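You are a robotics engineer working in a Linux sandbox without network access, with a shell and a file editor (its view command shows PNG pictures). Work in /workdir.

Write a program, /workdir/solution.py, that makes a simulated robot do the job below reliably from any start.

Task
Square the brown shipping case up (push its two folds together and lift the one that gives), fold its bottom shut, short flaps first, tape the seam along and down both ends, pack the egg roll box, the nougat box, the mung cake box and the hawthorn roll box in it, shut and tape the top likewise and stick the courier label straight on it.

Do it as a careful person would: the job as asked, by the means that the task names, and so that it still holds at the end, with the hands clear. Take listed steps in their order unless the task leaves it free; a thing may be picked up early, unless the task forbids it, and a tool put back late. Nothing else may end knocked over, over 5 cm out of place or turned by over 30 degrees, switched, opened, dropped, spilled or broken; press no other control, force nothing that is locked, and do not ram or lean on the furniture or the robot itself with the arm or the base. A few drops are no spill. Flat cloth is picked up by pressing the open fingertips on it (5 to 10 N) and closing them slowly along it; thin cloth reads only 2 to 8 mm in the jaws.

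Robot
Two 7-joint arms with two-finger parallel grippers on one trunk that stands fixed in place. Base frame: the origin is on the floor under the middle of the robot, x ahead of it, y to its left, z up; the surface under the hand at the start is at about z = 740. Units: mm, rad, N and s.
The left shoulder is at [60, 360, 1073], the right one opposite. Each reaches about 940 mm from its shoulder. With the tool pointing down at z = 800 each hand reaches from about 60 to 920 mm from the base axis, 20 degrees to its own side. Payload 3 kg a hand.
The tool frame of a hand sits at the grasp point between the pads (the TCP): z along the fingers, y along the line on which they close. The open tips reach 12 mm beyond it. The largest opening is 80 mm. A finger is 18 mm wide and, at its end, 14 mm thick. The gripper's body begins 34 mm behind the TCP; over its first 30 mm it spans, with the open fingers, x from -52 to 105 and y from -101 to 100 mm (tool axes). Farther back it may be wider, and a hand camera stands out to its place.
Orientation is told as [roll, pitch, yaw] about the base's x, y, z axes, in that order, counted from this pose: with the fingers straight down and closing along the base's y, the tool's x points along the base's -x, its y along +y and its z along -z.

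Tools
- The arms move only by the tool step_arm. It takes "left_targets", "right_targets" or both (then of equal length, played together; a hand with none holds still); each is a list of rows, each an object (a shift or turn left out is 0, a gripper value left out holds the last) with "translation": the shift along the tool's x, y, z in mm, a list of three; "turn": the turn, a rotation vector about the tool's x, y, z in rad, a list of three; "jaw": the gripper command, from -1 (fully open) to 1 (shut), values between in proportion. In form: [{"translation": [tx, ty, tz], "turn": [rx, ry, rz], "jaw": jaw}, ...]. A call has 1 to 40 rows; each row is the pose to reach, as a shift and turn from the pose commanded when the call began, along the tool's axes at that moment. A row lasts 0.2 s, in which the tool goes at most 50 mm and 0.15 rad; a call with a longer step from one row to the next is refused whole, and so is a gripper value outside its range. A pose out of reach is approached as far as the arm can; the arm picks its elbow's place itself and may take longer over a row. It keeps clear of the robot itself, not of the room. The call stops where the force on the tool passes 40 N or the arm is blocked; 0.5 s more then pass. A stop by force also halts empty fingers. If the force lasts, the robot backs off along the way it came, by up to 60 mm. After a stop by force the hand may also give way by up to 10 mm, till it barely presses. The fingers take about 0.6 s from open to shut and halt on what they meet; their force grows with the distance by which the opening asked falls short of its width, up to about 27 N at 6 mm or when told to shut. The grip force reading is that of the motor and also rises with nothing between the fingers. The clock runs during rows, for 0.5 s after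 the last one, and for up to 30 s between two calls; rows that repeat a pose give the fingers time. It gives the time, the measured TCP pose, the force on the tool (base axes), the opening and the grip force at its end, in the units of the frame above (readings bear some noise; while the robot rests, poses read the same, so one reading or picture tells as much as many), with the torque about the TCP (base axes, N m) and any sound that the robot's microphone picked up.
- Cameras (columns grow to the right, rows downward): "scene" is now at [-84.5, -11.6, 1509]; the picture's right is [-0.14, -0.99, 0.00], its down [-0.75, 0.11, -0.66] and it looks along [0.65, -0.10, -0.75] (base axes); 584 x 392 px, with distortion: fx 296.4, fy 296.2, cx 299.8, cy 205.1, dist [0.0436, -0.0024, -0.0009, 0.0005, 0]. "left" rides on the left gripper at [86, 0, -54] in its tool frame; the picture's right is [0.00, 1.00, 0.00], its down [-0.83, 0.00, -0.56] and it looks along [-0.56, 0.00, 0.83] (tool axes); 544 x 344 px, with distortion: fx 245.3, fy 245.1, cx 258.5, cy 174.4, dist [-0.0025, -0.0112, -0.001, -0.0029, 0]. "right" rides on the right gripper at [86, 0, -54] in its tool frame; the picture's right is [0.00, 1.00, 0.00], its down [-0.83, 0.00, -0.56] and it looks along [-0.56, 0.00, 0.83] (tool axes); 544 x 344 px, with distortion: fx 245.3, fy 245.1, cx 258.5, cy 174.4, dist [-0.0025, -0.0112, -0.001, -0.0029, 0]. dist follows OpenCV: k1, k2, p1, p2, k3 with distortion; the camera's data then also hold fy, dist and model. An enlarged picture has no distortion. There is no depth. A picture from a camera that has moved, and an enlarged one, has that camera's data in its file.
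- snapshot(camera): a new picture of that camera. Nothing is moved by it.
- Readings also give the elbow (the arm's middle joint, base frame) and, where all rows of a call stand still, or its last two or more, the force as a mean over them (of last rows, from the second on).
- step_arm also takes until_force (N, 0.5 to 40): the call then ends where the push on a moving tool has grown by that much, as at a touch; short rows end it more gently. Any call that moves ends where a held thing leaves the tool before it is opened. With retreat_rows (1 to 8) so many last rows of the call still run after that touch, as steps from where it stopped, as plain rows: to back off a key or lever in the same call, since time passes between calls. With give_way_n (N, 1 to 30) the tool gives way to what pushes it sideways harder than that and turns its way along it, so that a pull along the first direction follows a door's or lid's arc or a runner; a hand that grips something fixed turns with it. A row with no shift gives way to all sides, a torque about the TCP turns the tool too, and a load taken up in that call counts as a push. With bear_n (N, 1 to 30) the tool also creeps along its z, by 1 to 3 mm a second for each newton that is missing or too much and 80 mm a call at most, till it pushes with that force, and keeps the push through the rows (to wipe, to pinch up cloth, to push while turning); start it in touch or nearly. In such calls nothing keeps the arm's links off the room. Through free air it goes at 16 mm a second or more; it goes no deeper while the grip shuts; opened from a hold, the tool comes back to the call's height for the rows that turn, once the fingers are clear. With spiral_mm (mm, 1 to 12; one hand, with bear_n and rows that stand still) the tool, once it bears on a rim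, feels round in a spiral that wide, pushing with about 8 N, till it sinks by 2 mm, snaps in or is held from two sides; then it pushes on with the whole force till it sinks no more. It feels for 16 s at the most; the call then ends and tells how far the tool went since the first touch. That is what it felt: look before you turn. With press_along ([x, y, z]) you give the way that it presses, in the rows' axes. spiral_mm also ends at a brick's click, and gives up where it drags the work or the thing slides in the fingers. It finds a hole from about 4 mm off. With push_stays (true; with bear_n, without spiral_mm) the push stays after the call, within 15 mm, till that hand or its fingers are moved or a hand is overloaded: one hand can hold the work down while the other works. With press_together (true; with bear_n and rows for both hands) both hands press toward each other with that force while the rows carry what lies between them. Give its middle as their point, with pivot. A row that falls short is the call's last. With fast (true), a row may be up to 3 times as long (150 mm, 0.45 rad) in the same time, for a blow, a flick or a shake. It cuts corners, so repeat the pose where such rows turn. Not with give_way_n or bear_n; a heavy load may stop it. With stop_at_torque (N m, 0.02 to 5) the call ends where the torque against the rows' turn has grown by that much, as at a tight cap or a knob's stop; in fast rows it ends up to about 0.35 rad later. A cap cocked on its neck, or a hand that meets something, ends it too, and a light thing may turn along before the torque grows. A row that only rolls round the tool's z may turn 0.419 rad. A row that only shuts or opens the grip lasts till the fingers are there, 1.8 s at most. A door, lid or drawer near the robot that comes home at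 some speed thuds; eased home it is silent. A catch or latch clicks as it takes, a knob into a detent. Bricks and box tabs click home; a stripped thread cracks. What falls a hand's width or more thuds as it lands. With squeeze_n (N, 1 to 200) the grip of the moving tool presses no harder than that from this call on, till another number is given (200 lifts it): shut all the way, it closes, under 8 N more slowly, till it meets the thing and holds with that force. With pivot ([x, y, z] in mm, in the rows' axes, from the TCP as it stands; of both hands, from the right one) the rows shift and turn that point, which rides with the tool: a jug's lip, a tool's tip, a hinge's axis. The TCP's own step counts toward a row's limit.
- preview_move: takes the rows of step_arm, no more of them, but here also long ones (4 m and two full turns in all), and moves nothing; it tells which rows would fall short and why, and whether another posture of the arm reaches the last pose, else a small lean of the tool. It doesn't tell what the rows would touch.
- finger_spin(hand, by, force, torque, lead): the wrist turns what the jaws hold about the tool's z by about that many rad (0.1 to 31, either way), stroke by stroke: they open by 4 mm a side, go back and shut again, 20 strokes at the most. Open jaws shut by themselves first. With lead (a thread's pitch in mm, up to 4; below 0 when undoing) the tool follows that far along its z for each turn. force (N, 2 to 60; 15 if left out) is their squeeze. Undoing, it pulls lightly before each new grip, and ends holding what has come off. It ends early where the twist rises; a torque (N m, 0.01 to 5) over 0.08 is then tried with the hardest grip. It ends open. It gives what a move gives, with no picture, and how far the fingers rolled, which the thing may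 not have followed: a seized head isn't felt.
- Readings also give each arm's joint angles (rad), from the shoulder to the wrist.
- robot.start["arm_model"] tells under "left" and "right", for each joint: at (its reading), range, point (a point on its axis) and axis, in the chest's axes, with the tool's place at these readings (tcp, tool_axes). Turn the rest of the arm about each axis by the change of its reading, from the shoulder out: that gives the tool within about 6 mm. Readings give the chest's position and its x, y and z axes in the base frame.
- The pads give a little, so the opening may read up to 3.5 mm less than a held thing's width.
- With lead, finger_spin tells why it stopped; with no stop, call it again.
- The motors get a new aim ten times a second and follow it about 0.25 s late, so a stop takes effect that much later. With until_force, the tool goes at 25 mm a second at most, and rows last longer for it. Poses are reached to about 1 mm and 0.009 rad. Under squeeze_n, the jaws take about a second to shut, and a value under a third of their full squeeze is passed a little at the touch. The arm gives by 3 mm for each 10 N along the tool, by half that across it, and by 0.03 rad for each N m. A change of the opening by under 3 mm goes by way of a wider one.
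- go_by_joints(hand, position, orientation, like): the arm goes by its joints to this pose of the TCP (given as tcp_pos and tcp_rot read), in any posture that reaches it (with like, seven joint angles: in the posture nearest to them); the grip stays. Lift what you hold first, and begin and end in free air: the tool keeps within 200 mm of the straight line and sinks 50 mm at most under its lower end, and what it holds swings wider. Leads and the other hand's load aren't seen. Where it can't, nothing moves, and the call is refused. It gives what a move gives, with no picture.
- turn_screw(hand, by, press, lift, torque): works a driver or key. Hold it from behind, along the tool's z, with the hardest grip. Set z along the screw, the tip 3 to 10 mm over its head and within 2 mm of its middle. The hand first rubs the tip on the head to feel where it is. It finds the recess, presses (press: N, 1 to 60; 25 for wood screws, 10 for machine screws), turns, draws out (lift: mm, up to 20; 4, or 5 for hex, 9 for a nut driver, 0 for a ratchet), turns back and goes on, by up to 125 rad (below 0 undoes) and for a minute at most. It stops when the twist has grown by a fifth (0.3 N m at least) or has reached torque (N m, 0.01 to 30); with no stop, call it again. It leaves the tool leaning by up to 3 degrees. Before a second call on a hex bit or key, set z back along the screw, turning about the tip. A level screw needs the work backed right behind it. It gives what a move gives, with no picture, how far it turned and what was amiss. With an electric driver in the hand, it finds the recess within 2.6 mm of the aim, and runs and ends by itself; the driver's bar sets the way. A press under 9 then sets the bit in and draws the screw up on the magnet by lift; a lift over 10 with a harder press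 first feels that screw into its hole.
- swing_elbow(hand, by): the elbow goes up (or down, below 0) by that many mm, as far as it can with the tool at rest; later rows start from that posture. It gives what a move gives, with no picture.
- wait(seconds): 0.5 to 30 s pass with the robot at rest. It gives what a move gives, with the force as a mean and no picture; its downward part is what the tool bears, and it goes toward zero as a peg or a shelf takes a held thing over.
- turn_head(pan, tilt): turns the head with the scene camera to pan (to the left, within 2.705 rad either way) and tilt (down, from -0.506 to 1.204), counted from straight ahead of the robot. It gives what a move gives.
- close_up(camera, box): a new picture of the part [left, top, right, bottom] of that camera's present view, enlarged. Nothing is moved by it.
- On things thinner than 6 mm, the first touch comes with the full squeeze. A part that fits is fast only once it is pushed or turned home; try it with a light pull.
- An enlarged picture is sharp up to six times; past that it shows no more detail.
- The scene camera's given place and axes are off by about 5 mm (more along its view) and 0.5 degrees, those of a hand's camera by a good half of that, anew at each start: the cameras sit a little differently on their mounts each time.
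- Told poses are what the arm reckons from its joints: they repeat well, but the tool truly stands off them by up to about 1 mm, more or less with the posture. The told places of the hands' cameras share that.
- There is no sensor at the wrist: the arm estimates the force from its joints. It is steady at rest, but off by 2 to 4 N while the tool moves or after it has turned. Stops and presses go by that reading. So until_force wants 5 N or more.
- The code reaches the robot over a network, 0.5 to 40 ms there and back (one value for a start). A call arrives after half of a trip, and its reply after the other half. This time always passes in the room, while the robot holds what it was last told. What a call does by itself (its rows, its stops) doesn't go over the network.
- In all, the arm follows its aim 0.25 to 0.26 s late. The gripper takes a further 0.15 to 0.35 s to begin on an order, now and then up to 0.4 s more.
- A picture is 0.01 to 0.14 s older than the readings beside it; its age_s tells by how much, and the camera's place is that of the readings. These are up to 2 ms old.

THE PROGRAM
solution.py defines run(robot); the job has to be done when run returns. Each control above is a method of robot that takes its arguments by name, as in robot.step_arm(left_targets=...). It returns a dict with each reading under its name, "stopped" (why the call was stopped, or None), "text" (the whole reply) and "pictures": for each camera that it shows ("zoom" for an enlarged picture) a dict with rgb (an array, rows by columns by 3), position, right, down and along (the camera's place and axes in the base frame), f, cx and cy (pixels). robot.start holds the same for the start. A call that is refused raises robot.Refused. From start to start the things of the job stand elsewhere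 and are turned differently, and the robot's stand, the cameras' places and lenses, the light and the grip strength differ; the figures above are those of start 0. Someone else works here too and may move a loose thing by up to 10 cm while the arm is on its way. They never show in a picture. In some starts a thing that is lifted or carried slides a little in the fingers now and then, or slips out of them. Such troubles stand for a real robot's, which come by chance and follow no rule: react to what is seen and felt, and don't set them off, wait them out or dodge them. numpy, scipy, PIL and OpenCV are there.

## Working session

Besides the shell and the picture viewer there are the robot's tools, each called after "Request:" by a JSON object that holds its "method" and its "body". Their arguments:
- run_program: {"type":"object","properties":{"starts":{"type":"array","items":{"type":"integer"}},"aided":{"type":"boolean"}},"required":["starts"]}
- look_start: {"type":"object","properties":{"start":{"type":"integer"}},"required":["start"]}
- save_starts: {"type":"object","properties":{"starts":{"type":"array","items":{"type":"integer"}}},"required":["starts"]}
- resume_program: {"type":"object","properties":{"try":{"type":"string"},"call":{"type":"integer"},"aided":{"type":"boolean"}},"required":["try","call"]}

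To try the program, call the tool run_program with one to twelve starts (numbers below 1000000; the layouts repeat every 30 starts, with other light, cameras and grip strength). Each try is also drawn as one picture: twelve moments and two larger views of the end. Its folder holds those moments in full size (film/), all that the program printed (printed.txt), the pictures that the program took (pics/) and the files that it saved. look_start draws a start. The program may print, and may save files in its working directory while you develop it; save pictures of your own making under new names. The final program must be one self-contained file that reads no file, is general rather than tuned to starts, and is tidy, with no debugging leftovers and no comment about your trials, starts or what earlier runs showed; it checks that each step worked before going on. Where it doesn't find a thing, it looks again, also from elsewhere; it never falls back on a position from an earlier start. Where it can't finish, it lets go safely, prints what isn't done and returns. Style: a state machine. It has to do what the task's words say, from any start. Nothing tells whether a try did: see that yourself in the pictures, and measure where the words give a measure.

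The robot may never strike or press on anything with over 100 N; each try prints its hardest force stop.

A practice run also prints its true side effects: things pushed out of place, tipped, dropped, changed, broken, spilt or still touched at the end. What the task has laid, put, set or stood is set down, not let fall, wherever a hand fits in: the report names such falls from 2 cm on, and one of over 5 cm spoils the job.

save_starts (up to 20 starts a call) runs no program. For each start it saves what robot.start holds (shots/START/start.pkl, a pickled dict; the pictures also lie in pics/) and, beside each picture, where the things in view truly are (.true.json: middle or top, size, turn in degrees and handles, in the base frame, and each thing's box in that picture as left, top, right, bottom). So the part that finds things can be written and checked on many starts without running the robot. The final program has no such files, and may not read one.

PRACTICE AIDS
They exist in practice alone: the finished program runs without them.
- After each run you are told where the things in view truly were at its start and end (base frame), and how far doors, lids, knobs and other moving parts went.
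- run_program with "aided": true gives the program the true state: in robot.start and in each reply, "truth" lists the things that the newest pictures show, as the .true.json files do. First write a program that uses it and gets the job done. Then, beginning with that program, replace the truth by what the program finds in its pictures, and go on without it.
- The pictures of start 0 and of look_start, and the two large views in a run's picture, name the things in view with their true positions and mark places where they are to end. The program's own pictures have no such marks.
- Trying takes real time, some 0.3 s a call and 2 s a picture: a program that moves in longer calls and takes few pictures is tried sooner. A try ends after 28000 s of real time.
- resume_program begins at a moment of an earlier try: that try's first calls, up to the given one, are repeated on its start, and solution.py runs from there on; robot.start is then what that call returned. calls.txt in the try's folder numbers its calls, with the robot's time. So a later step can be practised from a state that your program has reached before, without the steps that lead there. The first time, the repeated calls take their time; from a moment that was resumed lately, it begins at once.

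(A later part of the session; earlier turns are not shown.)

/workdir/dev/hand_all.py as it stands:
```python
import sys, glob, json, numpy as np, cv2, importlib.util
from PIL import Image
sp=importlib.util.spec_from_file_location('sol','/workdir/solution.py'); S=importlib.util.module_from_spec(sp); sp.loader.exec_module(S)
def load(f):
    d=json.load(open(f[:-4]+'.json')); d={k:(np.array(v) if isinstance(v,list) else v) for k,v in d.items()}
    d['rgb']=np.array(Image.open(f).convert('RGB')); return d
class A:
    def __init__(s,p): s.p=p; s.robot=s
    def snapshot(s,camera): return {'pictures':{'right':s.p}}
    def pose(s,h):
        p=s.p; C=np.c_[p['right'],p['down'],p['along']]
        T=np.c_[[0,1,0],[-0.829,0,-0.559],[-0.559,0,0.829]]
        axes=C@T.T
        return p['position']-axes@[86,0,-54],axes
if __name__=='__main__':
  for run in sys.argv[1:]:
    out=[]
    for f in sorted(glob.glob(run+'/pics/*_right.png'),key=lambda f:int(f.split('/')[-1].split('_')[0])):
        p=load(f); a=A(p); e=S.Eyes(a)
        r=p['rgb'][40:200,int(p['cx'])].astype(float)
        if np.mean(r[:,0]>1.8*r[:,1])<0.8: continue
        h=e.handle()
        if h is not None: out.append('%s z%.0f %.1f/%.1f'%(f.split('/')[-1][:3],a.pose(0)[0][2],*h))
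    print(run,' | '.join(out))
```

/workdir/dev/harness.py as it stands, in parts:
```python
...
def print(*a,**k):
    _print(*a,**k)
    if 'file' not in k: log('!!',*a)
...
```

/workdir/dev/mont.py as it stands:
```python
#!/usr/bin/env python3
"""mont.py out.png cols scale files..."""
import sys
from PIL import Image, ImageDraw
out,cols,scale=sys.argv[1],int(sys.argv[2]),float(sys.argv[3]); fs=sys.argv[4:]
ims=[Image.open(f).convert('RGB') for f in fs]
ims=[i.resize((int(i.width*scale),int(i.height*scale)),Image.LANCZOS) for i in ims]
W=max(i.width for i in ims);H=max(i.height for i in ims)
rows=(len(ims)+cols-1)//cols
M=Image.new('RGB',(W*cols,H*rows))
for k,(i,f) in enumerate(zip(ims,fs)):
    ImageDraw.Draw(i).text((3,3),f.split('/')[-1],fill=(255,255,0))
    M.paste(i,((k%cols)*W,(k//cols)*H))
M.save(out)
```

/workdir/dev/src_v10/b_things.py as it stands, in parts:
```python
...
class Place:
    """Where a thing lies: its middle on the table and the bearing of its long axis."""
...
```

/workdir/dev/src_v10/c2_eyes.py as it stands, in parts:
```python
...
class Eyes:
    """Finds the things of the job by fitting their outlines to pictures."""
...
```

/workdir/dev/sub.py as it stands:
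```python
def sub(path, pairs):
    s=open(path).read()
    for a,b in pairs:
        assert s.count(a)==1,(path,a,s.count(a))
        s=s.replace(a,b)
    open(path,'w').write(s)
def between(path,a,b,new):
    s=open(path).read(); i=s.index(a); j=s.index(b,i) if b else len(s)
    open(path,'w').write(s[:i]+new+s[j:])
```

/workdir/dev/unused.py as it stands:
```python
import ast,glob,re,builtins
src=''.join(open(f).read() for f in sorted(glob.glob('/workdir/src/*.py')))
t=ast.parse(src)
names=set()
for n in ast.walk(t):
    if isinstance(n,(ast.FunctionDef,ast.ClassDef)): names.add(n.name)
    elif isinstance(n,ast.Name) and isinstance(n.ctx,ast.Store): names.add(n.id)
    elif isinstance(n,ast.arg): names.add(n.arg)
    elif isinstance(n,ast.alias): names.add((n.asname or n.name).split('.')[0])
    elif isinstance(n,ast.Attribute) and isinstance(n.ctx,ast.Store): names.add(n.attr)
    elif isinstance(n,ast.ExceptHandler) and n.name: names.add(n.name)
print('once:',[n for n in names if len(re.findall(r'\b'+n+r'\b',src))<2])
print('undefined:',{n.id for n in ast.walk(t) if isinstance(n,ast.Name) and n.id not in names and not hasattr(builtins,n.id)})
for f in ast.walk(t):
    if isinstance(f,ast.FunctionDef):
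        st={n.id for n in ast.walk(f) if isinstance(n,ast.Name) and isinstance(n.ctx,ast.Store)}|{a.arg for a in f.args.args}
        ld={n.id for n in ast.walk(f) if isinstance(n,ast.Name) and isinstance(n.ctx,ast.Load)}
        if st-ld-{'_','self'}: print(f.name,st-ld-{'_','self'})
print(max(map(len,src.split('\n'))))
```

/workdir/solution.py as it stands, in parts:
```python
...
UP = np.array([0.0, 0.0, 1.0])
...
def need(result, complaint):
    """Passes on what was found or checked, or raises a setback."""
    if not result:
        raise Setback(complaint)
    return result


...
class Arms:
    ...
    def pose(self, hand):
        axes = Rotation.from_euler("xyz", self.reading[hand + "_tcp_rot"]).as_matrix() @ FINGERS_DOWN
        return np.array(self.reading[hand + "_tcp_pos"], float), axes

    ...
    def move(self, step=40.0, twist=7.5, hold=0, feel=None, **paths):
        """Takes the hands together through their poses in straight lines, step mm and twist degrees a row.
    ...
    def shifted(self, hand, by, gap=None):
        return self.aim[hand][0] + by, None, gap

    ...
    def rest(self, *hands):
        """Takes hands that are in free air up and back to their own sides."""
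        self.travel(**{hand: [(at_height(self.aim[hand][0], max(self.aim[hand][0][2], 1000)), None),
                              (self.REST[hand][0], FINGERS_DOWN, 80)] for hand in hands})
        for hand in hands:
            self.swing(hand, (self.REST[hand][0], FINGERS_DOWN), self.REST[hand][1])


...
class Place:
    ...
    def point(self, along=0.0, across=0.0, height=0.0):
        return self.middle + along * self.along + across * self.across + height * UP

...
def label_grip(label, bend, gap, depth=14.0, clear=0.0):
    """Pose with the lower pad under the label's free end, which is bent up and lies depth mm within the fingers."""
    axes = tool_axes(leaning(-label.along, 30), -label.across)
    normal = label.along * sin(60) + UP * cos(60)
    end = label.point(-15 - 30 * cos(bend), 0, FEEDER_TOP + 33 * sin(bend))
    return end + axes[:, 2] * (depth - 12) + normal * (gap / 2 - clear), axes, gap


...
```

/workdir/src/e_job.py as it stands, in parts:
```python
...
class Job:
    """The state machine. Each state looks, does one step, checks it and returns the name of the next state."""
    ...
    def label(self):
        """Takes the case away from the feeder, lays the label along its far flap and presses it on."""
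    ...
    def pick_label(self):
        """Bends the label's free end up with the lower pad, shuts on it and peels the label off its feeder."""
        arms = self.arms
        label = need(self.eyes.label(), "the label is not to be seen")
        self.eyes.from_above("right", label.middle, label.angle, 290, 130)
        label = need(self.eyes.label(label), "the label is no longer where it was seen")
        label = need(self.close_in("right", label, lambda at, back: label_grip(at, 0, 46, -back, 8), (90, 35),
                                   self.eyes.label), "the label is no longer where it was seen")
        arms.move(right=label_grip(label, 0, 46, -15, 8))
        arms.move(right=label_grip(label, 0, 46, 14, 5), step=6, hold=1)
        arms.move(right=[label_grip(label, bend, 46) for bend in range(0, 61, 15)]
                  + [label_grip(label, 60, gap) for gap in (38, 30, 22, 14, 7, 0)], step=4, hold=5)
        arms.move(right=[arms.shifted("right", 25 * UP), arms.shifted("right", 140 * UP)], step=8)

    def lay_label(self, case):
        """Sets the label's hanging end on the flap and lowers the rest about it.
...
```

Request:
{"method": "resume_program", "body": {"try": "086_start67", "call": 467}}

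```text
start 67: the program ran to its end; ended at 1029 s after 47 calls; force stops 0; side effects: order label is still touched; picture: runs/089_start67/film.png
truly, at the start (base frame, mm): brown shipping case middle [496.0, -237.0, 742.0], turned -54.0 degrees; egg roll box middle [513.0, 72.0, 767.0], turned 149.0 degrees; brown shipping case inside top [460.0, -263.0, 818.0], turned -54.0 degrees; nougat box middle [560.0, 141.0, 763.0], turned 144.0 degrees; mung cake box middle [415.0, 138.0, 765.0], turned 143.0 degrees; hawthorn roll box middle [462.0, 207.0, 766.0], turned 148.0 degrees; courier label middle [689.0, -215.0, 815.0], turned -82.0 degrees; green order tray middle [488.0, 140.0, 746.0], turned 56.0 degrees; brown shipping case left top flap middle [545.0, -159.0, 748.0], turned to 0.0 degrees (shut 90.0, open 0.0); brown shipping case back wall middle [584.0, -359.0, 751.0], turned to 178.0 degrees (shut 90.0, open 0.0); brown shipping case back top flap middle [656.0, -307.0, 751.0], turned to 0.0 degrees (shut 90.0, open 0.0); brown shipping case back bottom flap middle [511.0, -411.0, 751.0], turned to 0.0 degrees (shut 90.0, open 0.0); brown shipping case front top flap middle [568.0, -185.0, 742.0], turned to 0.0 degrees (shut 90.0, open 0.0); brown shipping case left wall middle [476.0, -209.0, 748.0], turned to 2.0 degrees (shut 90.0, open 0.0); label feeder middle [727.0, -210.0, 777.0], turned -82.0 degrees; brown shipping case front bottom flap middle [424.0, -289.0, 742.0], turned to 0.0 degrees (shut 90.0, open 0.0)
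truly, at the end (base frame, mm): brown shipping case middle [454.0, -147.0, 792.0], turned -90.0 degrees; courier label middle [698.0, -214.0, 939.0], turned -82.0 degrees; label feeder middle [727.0, -210.0, 777.0], turned -82.0 degrees; brown shipping case front top flap middle [416.0, -147.0, 843.0], turned to 90.1 degrees (shut 90.0, open 0.0); brown shipping case right top flap middle [376.0, -223.0, 839.0], turned to 89.8 degrees (shut 90.0, open 0.0); brown shipping case right wall middle [377.0, -262.0, 792.0], turned to 87.6 degrees (shut 90.0, open 0.0); brown shipping case left top flap middle [379.0, -76.0, 839.0], turned to 89.8 degrees (shut 90.0, open 0.0); green order tray middle [488.0, 140.0, 746.0], turned 56.0 degrees; brown shipping case back top flap middle [339.0, -153.0, 843.0], turned to 90.1 degrees (shut 90.0, open 0.0); shipping case leaflet middle [857.0, -513.0, 873.0], turned -86.0 degrees; brown shipping case left wall middle [378.0, -38.0, 792.0], turned to 87.6 degrees (shut 90.0, open 0.0); brown shipping case back wall middle [301.0, -152.0, 792.0], turned to 92.4 degrees (shut 90.0, open 0.0)
truly, parts that move: brown shipping case left top flap turns from 90 (shut) to 0 (open) degrees: 0 at the start, 0 to 89.8 on the way, 89.8 at the end; brown shipping case back wall turns from 90 (shut) to 0 (open) degrees: 178 at the start, 92.4 to 178 on the way, 92.4 at the end; brown shipping case back top flap turns from 90 (shut) to 0 (open) degrees: 0 at the start, 0 to 90.1 on the way, 90.1 at the end; brown shipping case back bottom flap turns from 90 (shut) to 0 (open) degrees: 0 at the start, 0 to 0 on the way, 0 at the end; brown shipping case front top flap turns from 90 (shut) to 0 (open) degrees: 0 at the start, 0 to 90.1 on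 the way, 90.1 at the end; brown shipping case left wall turns from 90 (shut) to 0 (open) degrees: 2 at the start, 2 to 87.6 on the way, 87.6 at the end; brown shipping case front bottom flap turns from 90 (shut) to 0 (open) degrees: 0 at the start, 0 to 90 on the way, 90 at the end; brown shipping case right top flap turns from 90 (shut) to 0 (open) degrees: 89.8 at the start, 89.8 to 89.8 on the way, 89.8 at the end
label [ 704.6413529  -211.51625237  740.        ] 7.912936463804807
above [ 705.1 -211.2  837.7] 26.0 [ 3.   0.7 -0.2]
pressed [ 704.9 -211.7  827.4] 26.0 [ 2.86 -0.98  1.17]
dragged [ 687.2 -213.5  827.5] 26.0 [4.57 1.23 1.97]
label [ 704.84674986 -211.33281503  740.        ] 8.49785489878287
above [ 704.6 -210.8  837.3] 26.5 [ 2.3 -0.2 -0.6]
pressed [ 704.4 -210.9  827.5] 26.5 [-2.62 -0.4   6.66]
dragged [ 688.9 -213.9  827.6] 26.5 [ 6.4  -0.06  4.38]
label [ 704.68189438 -211.33295325  740.        ] 8.297090158256678
picked [ 676.6 -218.2  981.2] 0.5 [ 5.9 -2.3 -1. ]
```

```bash
cd /workdir && cat dev/src_v10/*.py > solution.py; python3 dev/mont.py /tmp/m2.png 4 0.75 $(ls runs/089_start67/pics/*_right.png | tail -20)
```

```text
(no output)
```

View /tmp/m2.png

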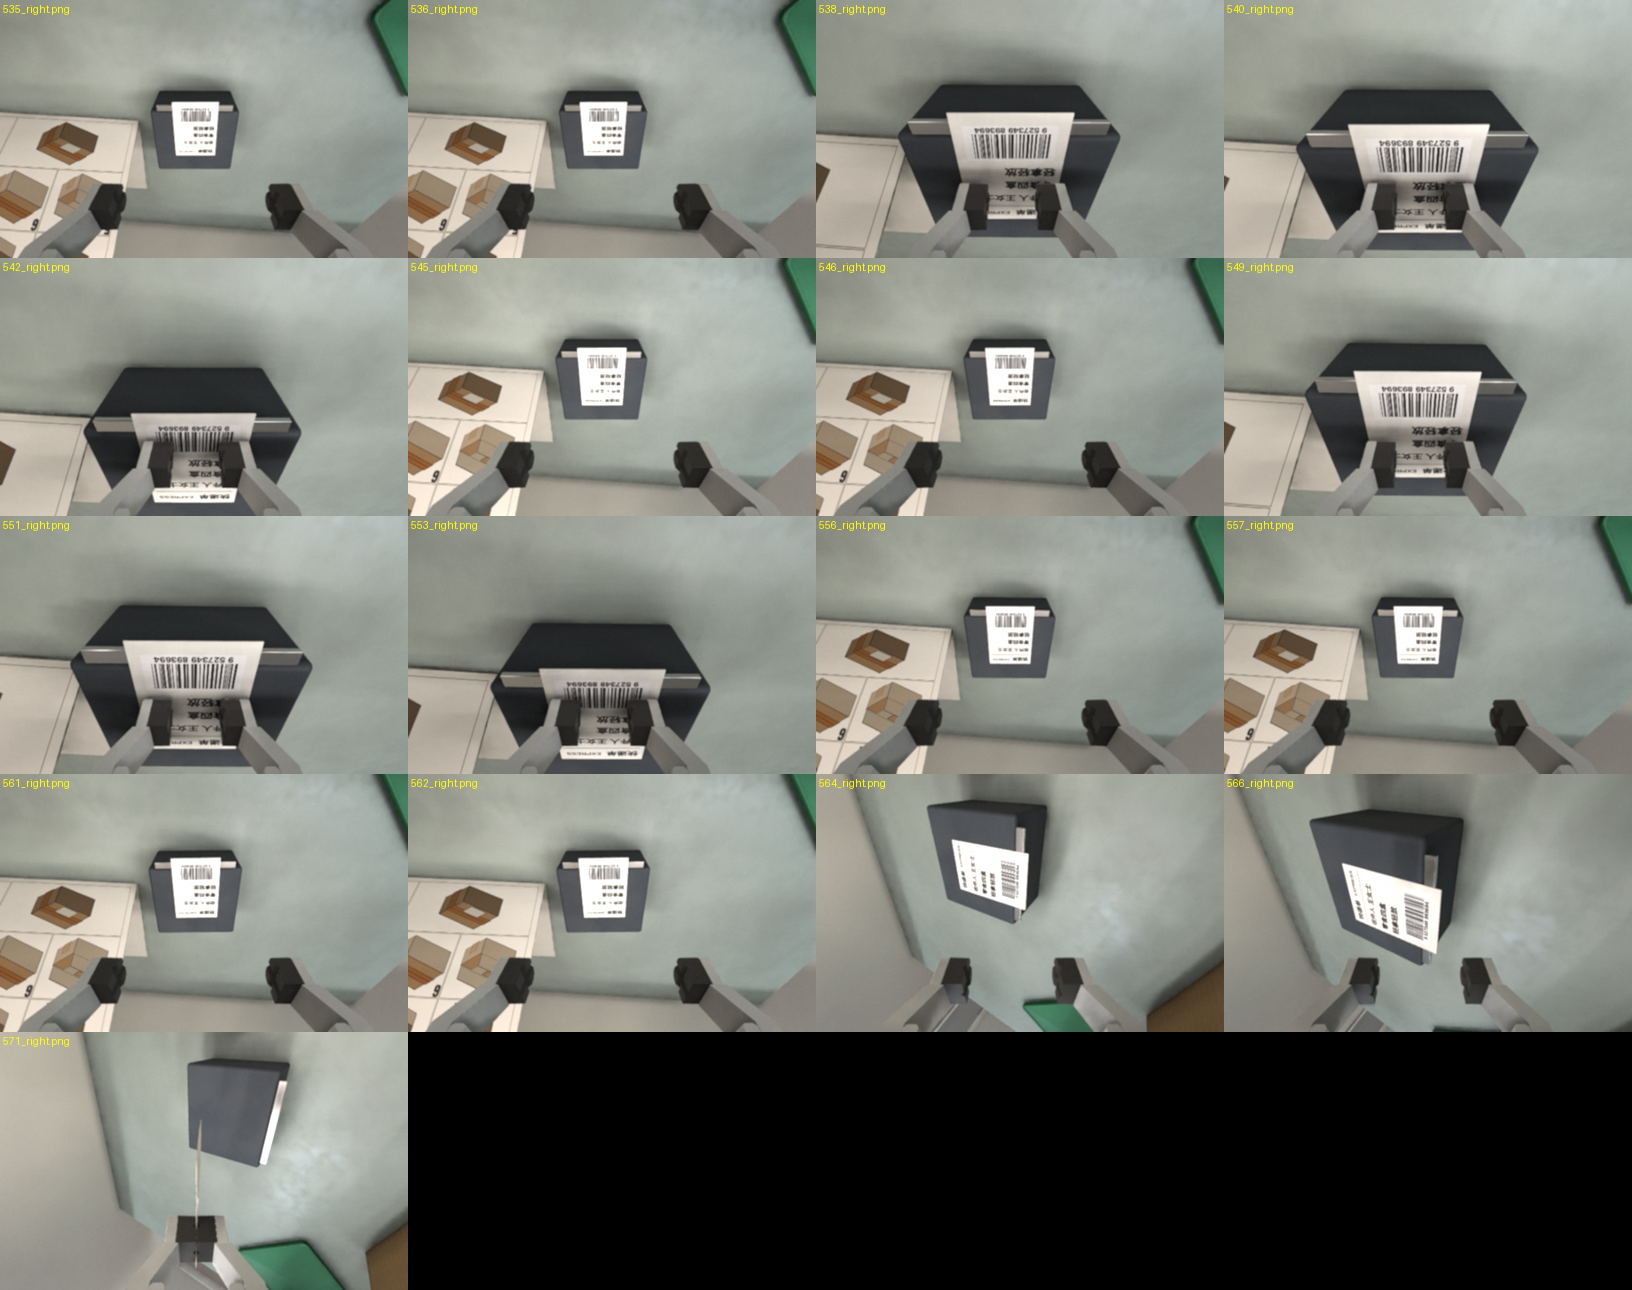

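```bash
cd /workdir && python3 - <<'EOF'
import sys; sys.path.insert(0,'/workdir/dev')
from hand_all import load,S
import numpy as np
from PIL import Image
class R:
    def __init__(s,f): s.f=f; s.robot=s
    def snapshot(s,camera): return {'pictures':{camera:load(s.f)}}
ims=[]
for run,fs in (('086',['520','567','613','660','706','752']),('089',['566','571']),('088',['527']),('087',['548','551'])):
  for f in fs:
    g=f'runs/{run}_start67/pics/{f}_right.png'
    b=S.Eyes(R(g)).label(S.Place([695,-215],8))
    print(run,f,b and (np.round(b.middle,1),round(b.angle,1)))
    if (run,f) in (('086','567'),('086','752'),('089','566')): ims.append(Image.open(g).crop((150,70,330,270)).resize((540,600),Image.LANCZOS))
Image.fromarray(np.hstack([np.array(i.convert('RGB')) for i in ims])).save('/tmp/m.png')
EOF
```

```text
086 520 (array([ 687.6, -217.2,  740. ]), 7.8)
086 567 (array([ 712. , -215.5,  740. ]), 7.8)
086 613 (array([ 715.4, -214.1,  740. ]), 6.8)
086 660 (array([ 715.6, -215. ,  740. ]), 7.3)
086 706 (array([ 709.4, -215.9,  740. ]), 7.4)
086 752 (array([ 700.7, -218. ,  740. ]), 7.4)
089 566 (array([ 705.7, -214.2,  740. ]), 7.9)
089 571 None
088 527 None
087 548 None
087 551 None
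```

View /tmp/m.png

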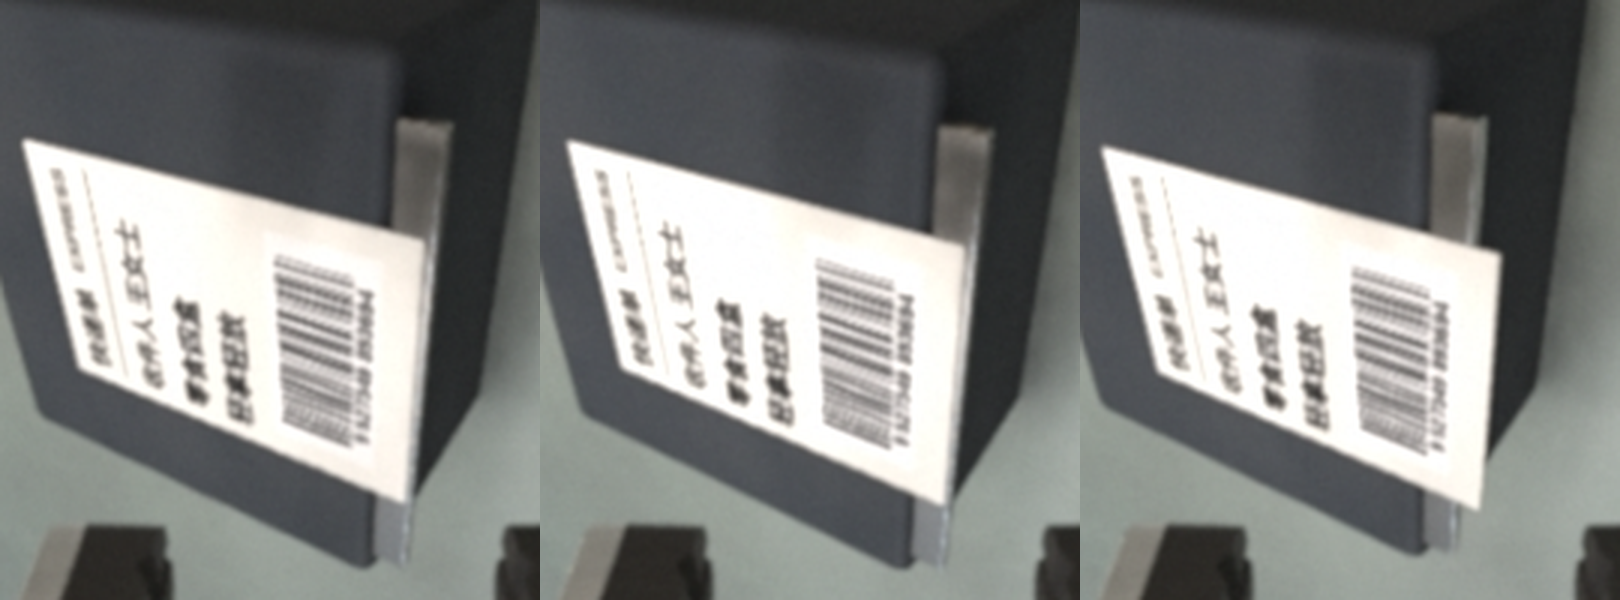

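```bash
cd /workdir && python3 - <<'EOF'
import sys; sys.path.insert(0,'dev')
from sub import sub
sub('src/e_job.py',[
('''arms.shifted("right", 140 * UP)], step=8)
''','''arms.shifted("right", 140 * UP)], step=8)
        need(not self.eyes.label(label), "the label is still on its feeder")
''')])
EOF
cat > dev/lab_dbg.py <<'EOF'


def run(robot):
    job = Job(robot)
    arms, eyes = job.arms, job.eyes
    p, axes = arms.pose("right")
    angle = np.degrees(np.arctan2(axes[1, 2], axes[0, 2]))
    guess = Place([0, 0], angle)
    label = Place((p - label_grip(guess, 0, 46, -15, 8)[0])[:2], angle)
    q, axes, _ = label_grip(label, 60, 0)
    arms.move(right=[arms.shifted("right", 100 * UP), (q + 140 * UP, axes, 0)], hold=4)
    for back in (0, -24):
        seen = eyes.label(Place(label.point(back), angle))
        print("not peeled:", seen and seen.middle)
    arms.rest("right")
    job.pick_label()
    print("peeled, no setback")
EOF
cat src/*.py dev/lab_dbg.py > solution.py; python3 -m py_compile solution.py; mkdir -p dev/src_v11; cp src/*.py dev/src_v11/
```

```text
(no output)
```

Request:
{"method": "resume_program", "body": {"try": "086_start67", "call": 467}}

```text
start 67: the program ran to its end; ended at 979 s after 19 calls; force stops 0; side effects: order label is still touched; picture: runs/090_start67/film.png
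truly, at the start (base frame, mm): brown shipping case middle [496.0, -237.0, 742.0], turned -54.0 degrees; egg roll box middle [513.0, 72.0, 767.0], turned 149.0 degrees; brown shipping case inside top [460.0, -263.0, 818.0], turned -54.0 degrees; nougat box middle [560.0, 141.0, 763.0], turned 144.0 degrees; mung cake box middle [415.0, 138.0, 765.0], turned 143.0 degrees; hawthorn roll box middle [462.0, 207.0, 766.0], turned 148.0 degrees; courier label middle [689.0, -215.0, 815.0], turned -82.0 degrees; green order tray middle [488.0, 140.0, 746.0], turned 56.0 degrees; brown shipping case left top flap middle [545.0, -159.0, 748.0], turned to 0.0 degrees (shut 90.0, open 0.0); brown shipping case back wall middle [584.0, -359.0, 751.0], turned to 178.0 degrees (shut 90.0, open 0.0); brown shipping case back top flap middle [656.0, -307.0, 751.0], turned to 0.0 degrees (shut 90.0, open 0.0); brown shipping case back bottom flap middle [511.0, -411.0, 751.0], turned to 0.0 degrees (shut 90.0, open 0.0); brown shipping case front top flap middle [568.0, -185.0, 742.0], turned to 0.0 degrees (shut 90.0, open 0.0); brown shipping case left wall middle [476.0, -209.0, 748.0], turned to 2.0 degrees (shut 90.0, open 0.0); label feeder middle [727.0, -210.0, 777.0], turned -82.0 degrees; brown shipping case front bottom flap middle [424.0, -289.0, 742.0], turned to 0.0 degrees (shut 90.0, open 0.0)
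truly, at the end (base frame, mm): brown shipping case middle [454.0, -147.0, 792.0], turned -90.0 degrees; courier label middle [675.0, -218.0, 949.0], turned -82.0 degrees; label feeder middle [726.0, -210.0, 777.0], turned -82.0 degrees; brown shipping case front top flap middle [416.0, -147.0, 843.0], turned to 90.1 degrees (shut 90.0, open 0.0); brown shipping case right top flap middle [376.0, -223.0, 839.0], turned to 89.8 degrees (shut 90.0, open 0.0); brown shipping case right wall middle [377.0, -262.0, 792.0], turned to 87.6 degrees (shut 90.0, open 0.0); brown shipping case left top flap middle [379.0, -76.0, 839.0], turned to 89.8 degrees (shut 90.0, open 0.0); brown shipping case front bottom flap middle [416.0, -147.0, 742.0], turned to 90.0 degrees (shut 90.0, open 0.0); brown shipping case back top flap middle [339.0, -153.0, 843.0], turned to 90.1 degrees (shut 90.0, open 0.0); green order tray middle [488.0, 140.0, 746.0], turned 56.0 degrees; shipping case leaflet middle [857.0, -513.0, 873.0], turned -86.0 degrees; brown shipping case left wall middle [378.0, -38.0, 792.0], turned to 87.6 degrees (shut 90.0, open 0.0); brown shipping case back wall middle [301.0, -152.0, 792.0], turned to 92.4 degrees (shut 90.0, open 0.0)
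truly, parts that move: brown shipping case left top flap turns from 90 (shut) to 0 (open) degrees: 0 at the start, 0 to 89.8 on the way, 89.8 at the end; brown shipping case back wall turns from 90 (shut) to 0 (open) degrees: 178 at the start, 92.4 to 178 on the way, 92.4 at the end; brown shipping case back top flap turns from 90 (shut) to 0 (open) degrees: 0 at the start, 0 to 90.1 on the way, 90.1 at the end; brown shipping case back bottom flap turns from 90 (shut) to 0 (open) degrees: 0 at the start, 0 to 0 on the way, 0 at the end; brown shipping case front top flap turns from 90 (shut) to 0 (open) degrees: 0 at the start, 0 to 90.1 on the way, 90.1 at the end; brown shipping case left wall turns from 90 (shut) to 0 (open) degrees: 2 at the start, 2 to 87.6 on the way, 87.6 at the end; brown shipping case front bottom flap turns from 90 (shut) to 0 (open) degrees: 0 at the start, 0 to 90 on the way, 90 at the end; brown shipping case right top flap turns from 90 (shut) to 0 (open) degrees: 89.8 at the start, 89.8 to 89.8 on the way, 89.8 at the end
not peeled: [ 688.35823048 -217.90972399  740.        ]
not peeled: [ 688.3057306  -217.96740391  740.        ]
peeled, no setback
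```

```bash
cd /workdir && cat src/*.py > solution.py && python3 -m py_compile solution.py && python3 dev/unused.py; awk 'length>120' solution.py; diff <(cat dev/src_v10/*.py) solution.py; md5sum solution.py
```

```text
once: []
undefined: set()
120
1665a1666
>         need(not self.eyes.label(label), "the label is still on its feeder")
9a50344ecccb8b811aa66e818a1a51a1  solution.py
```

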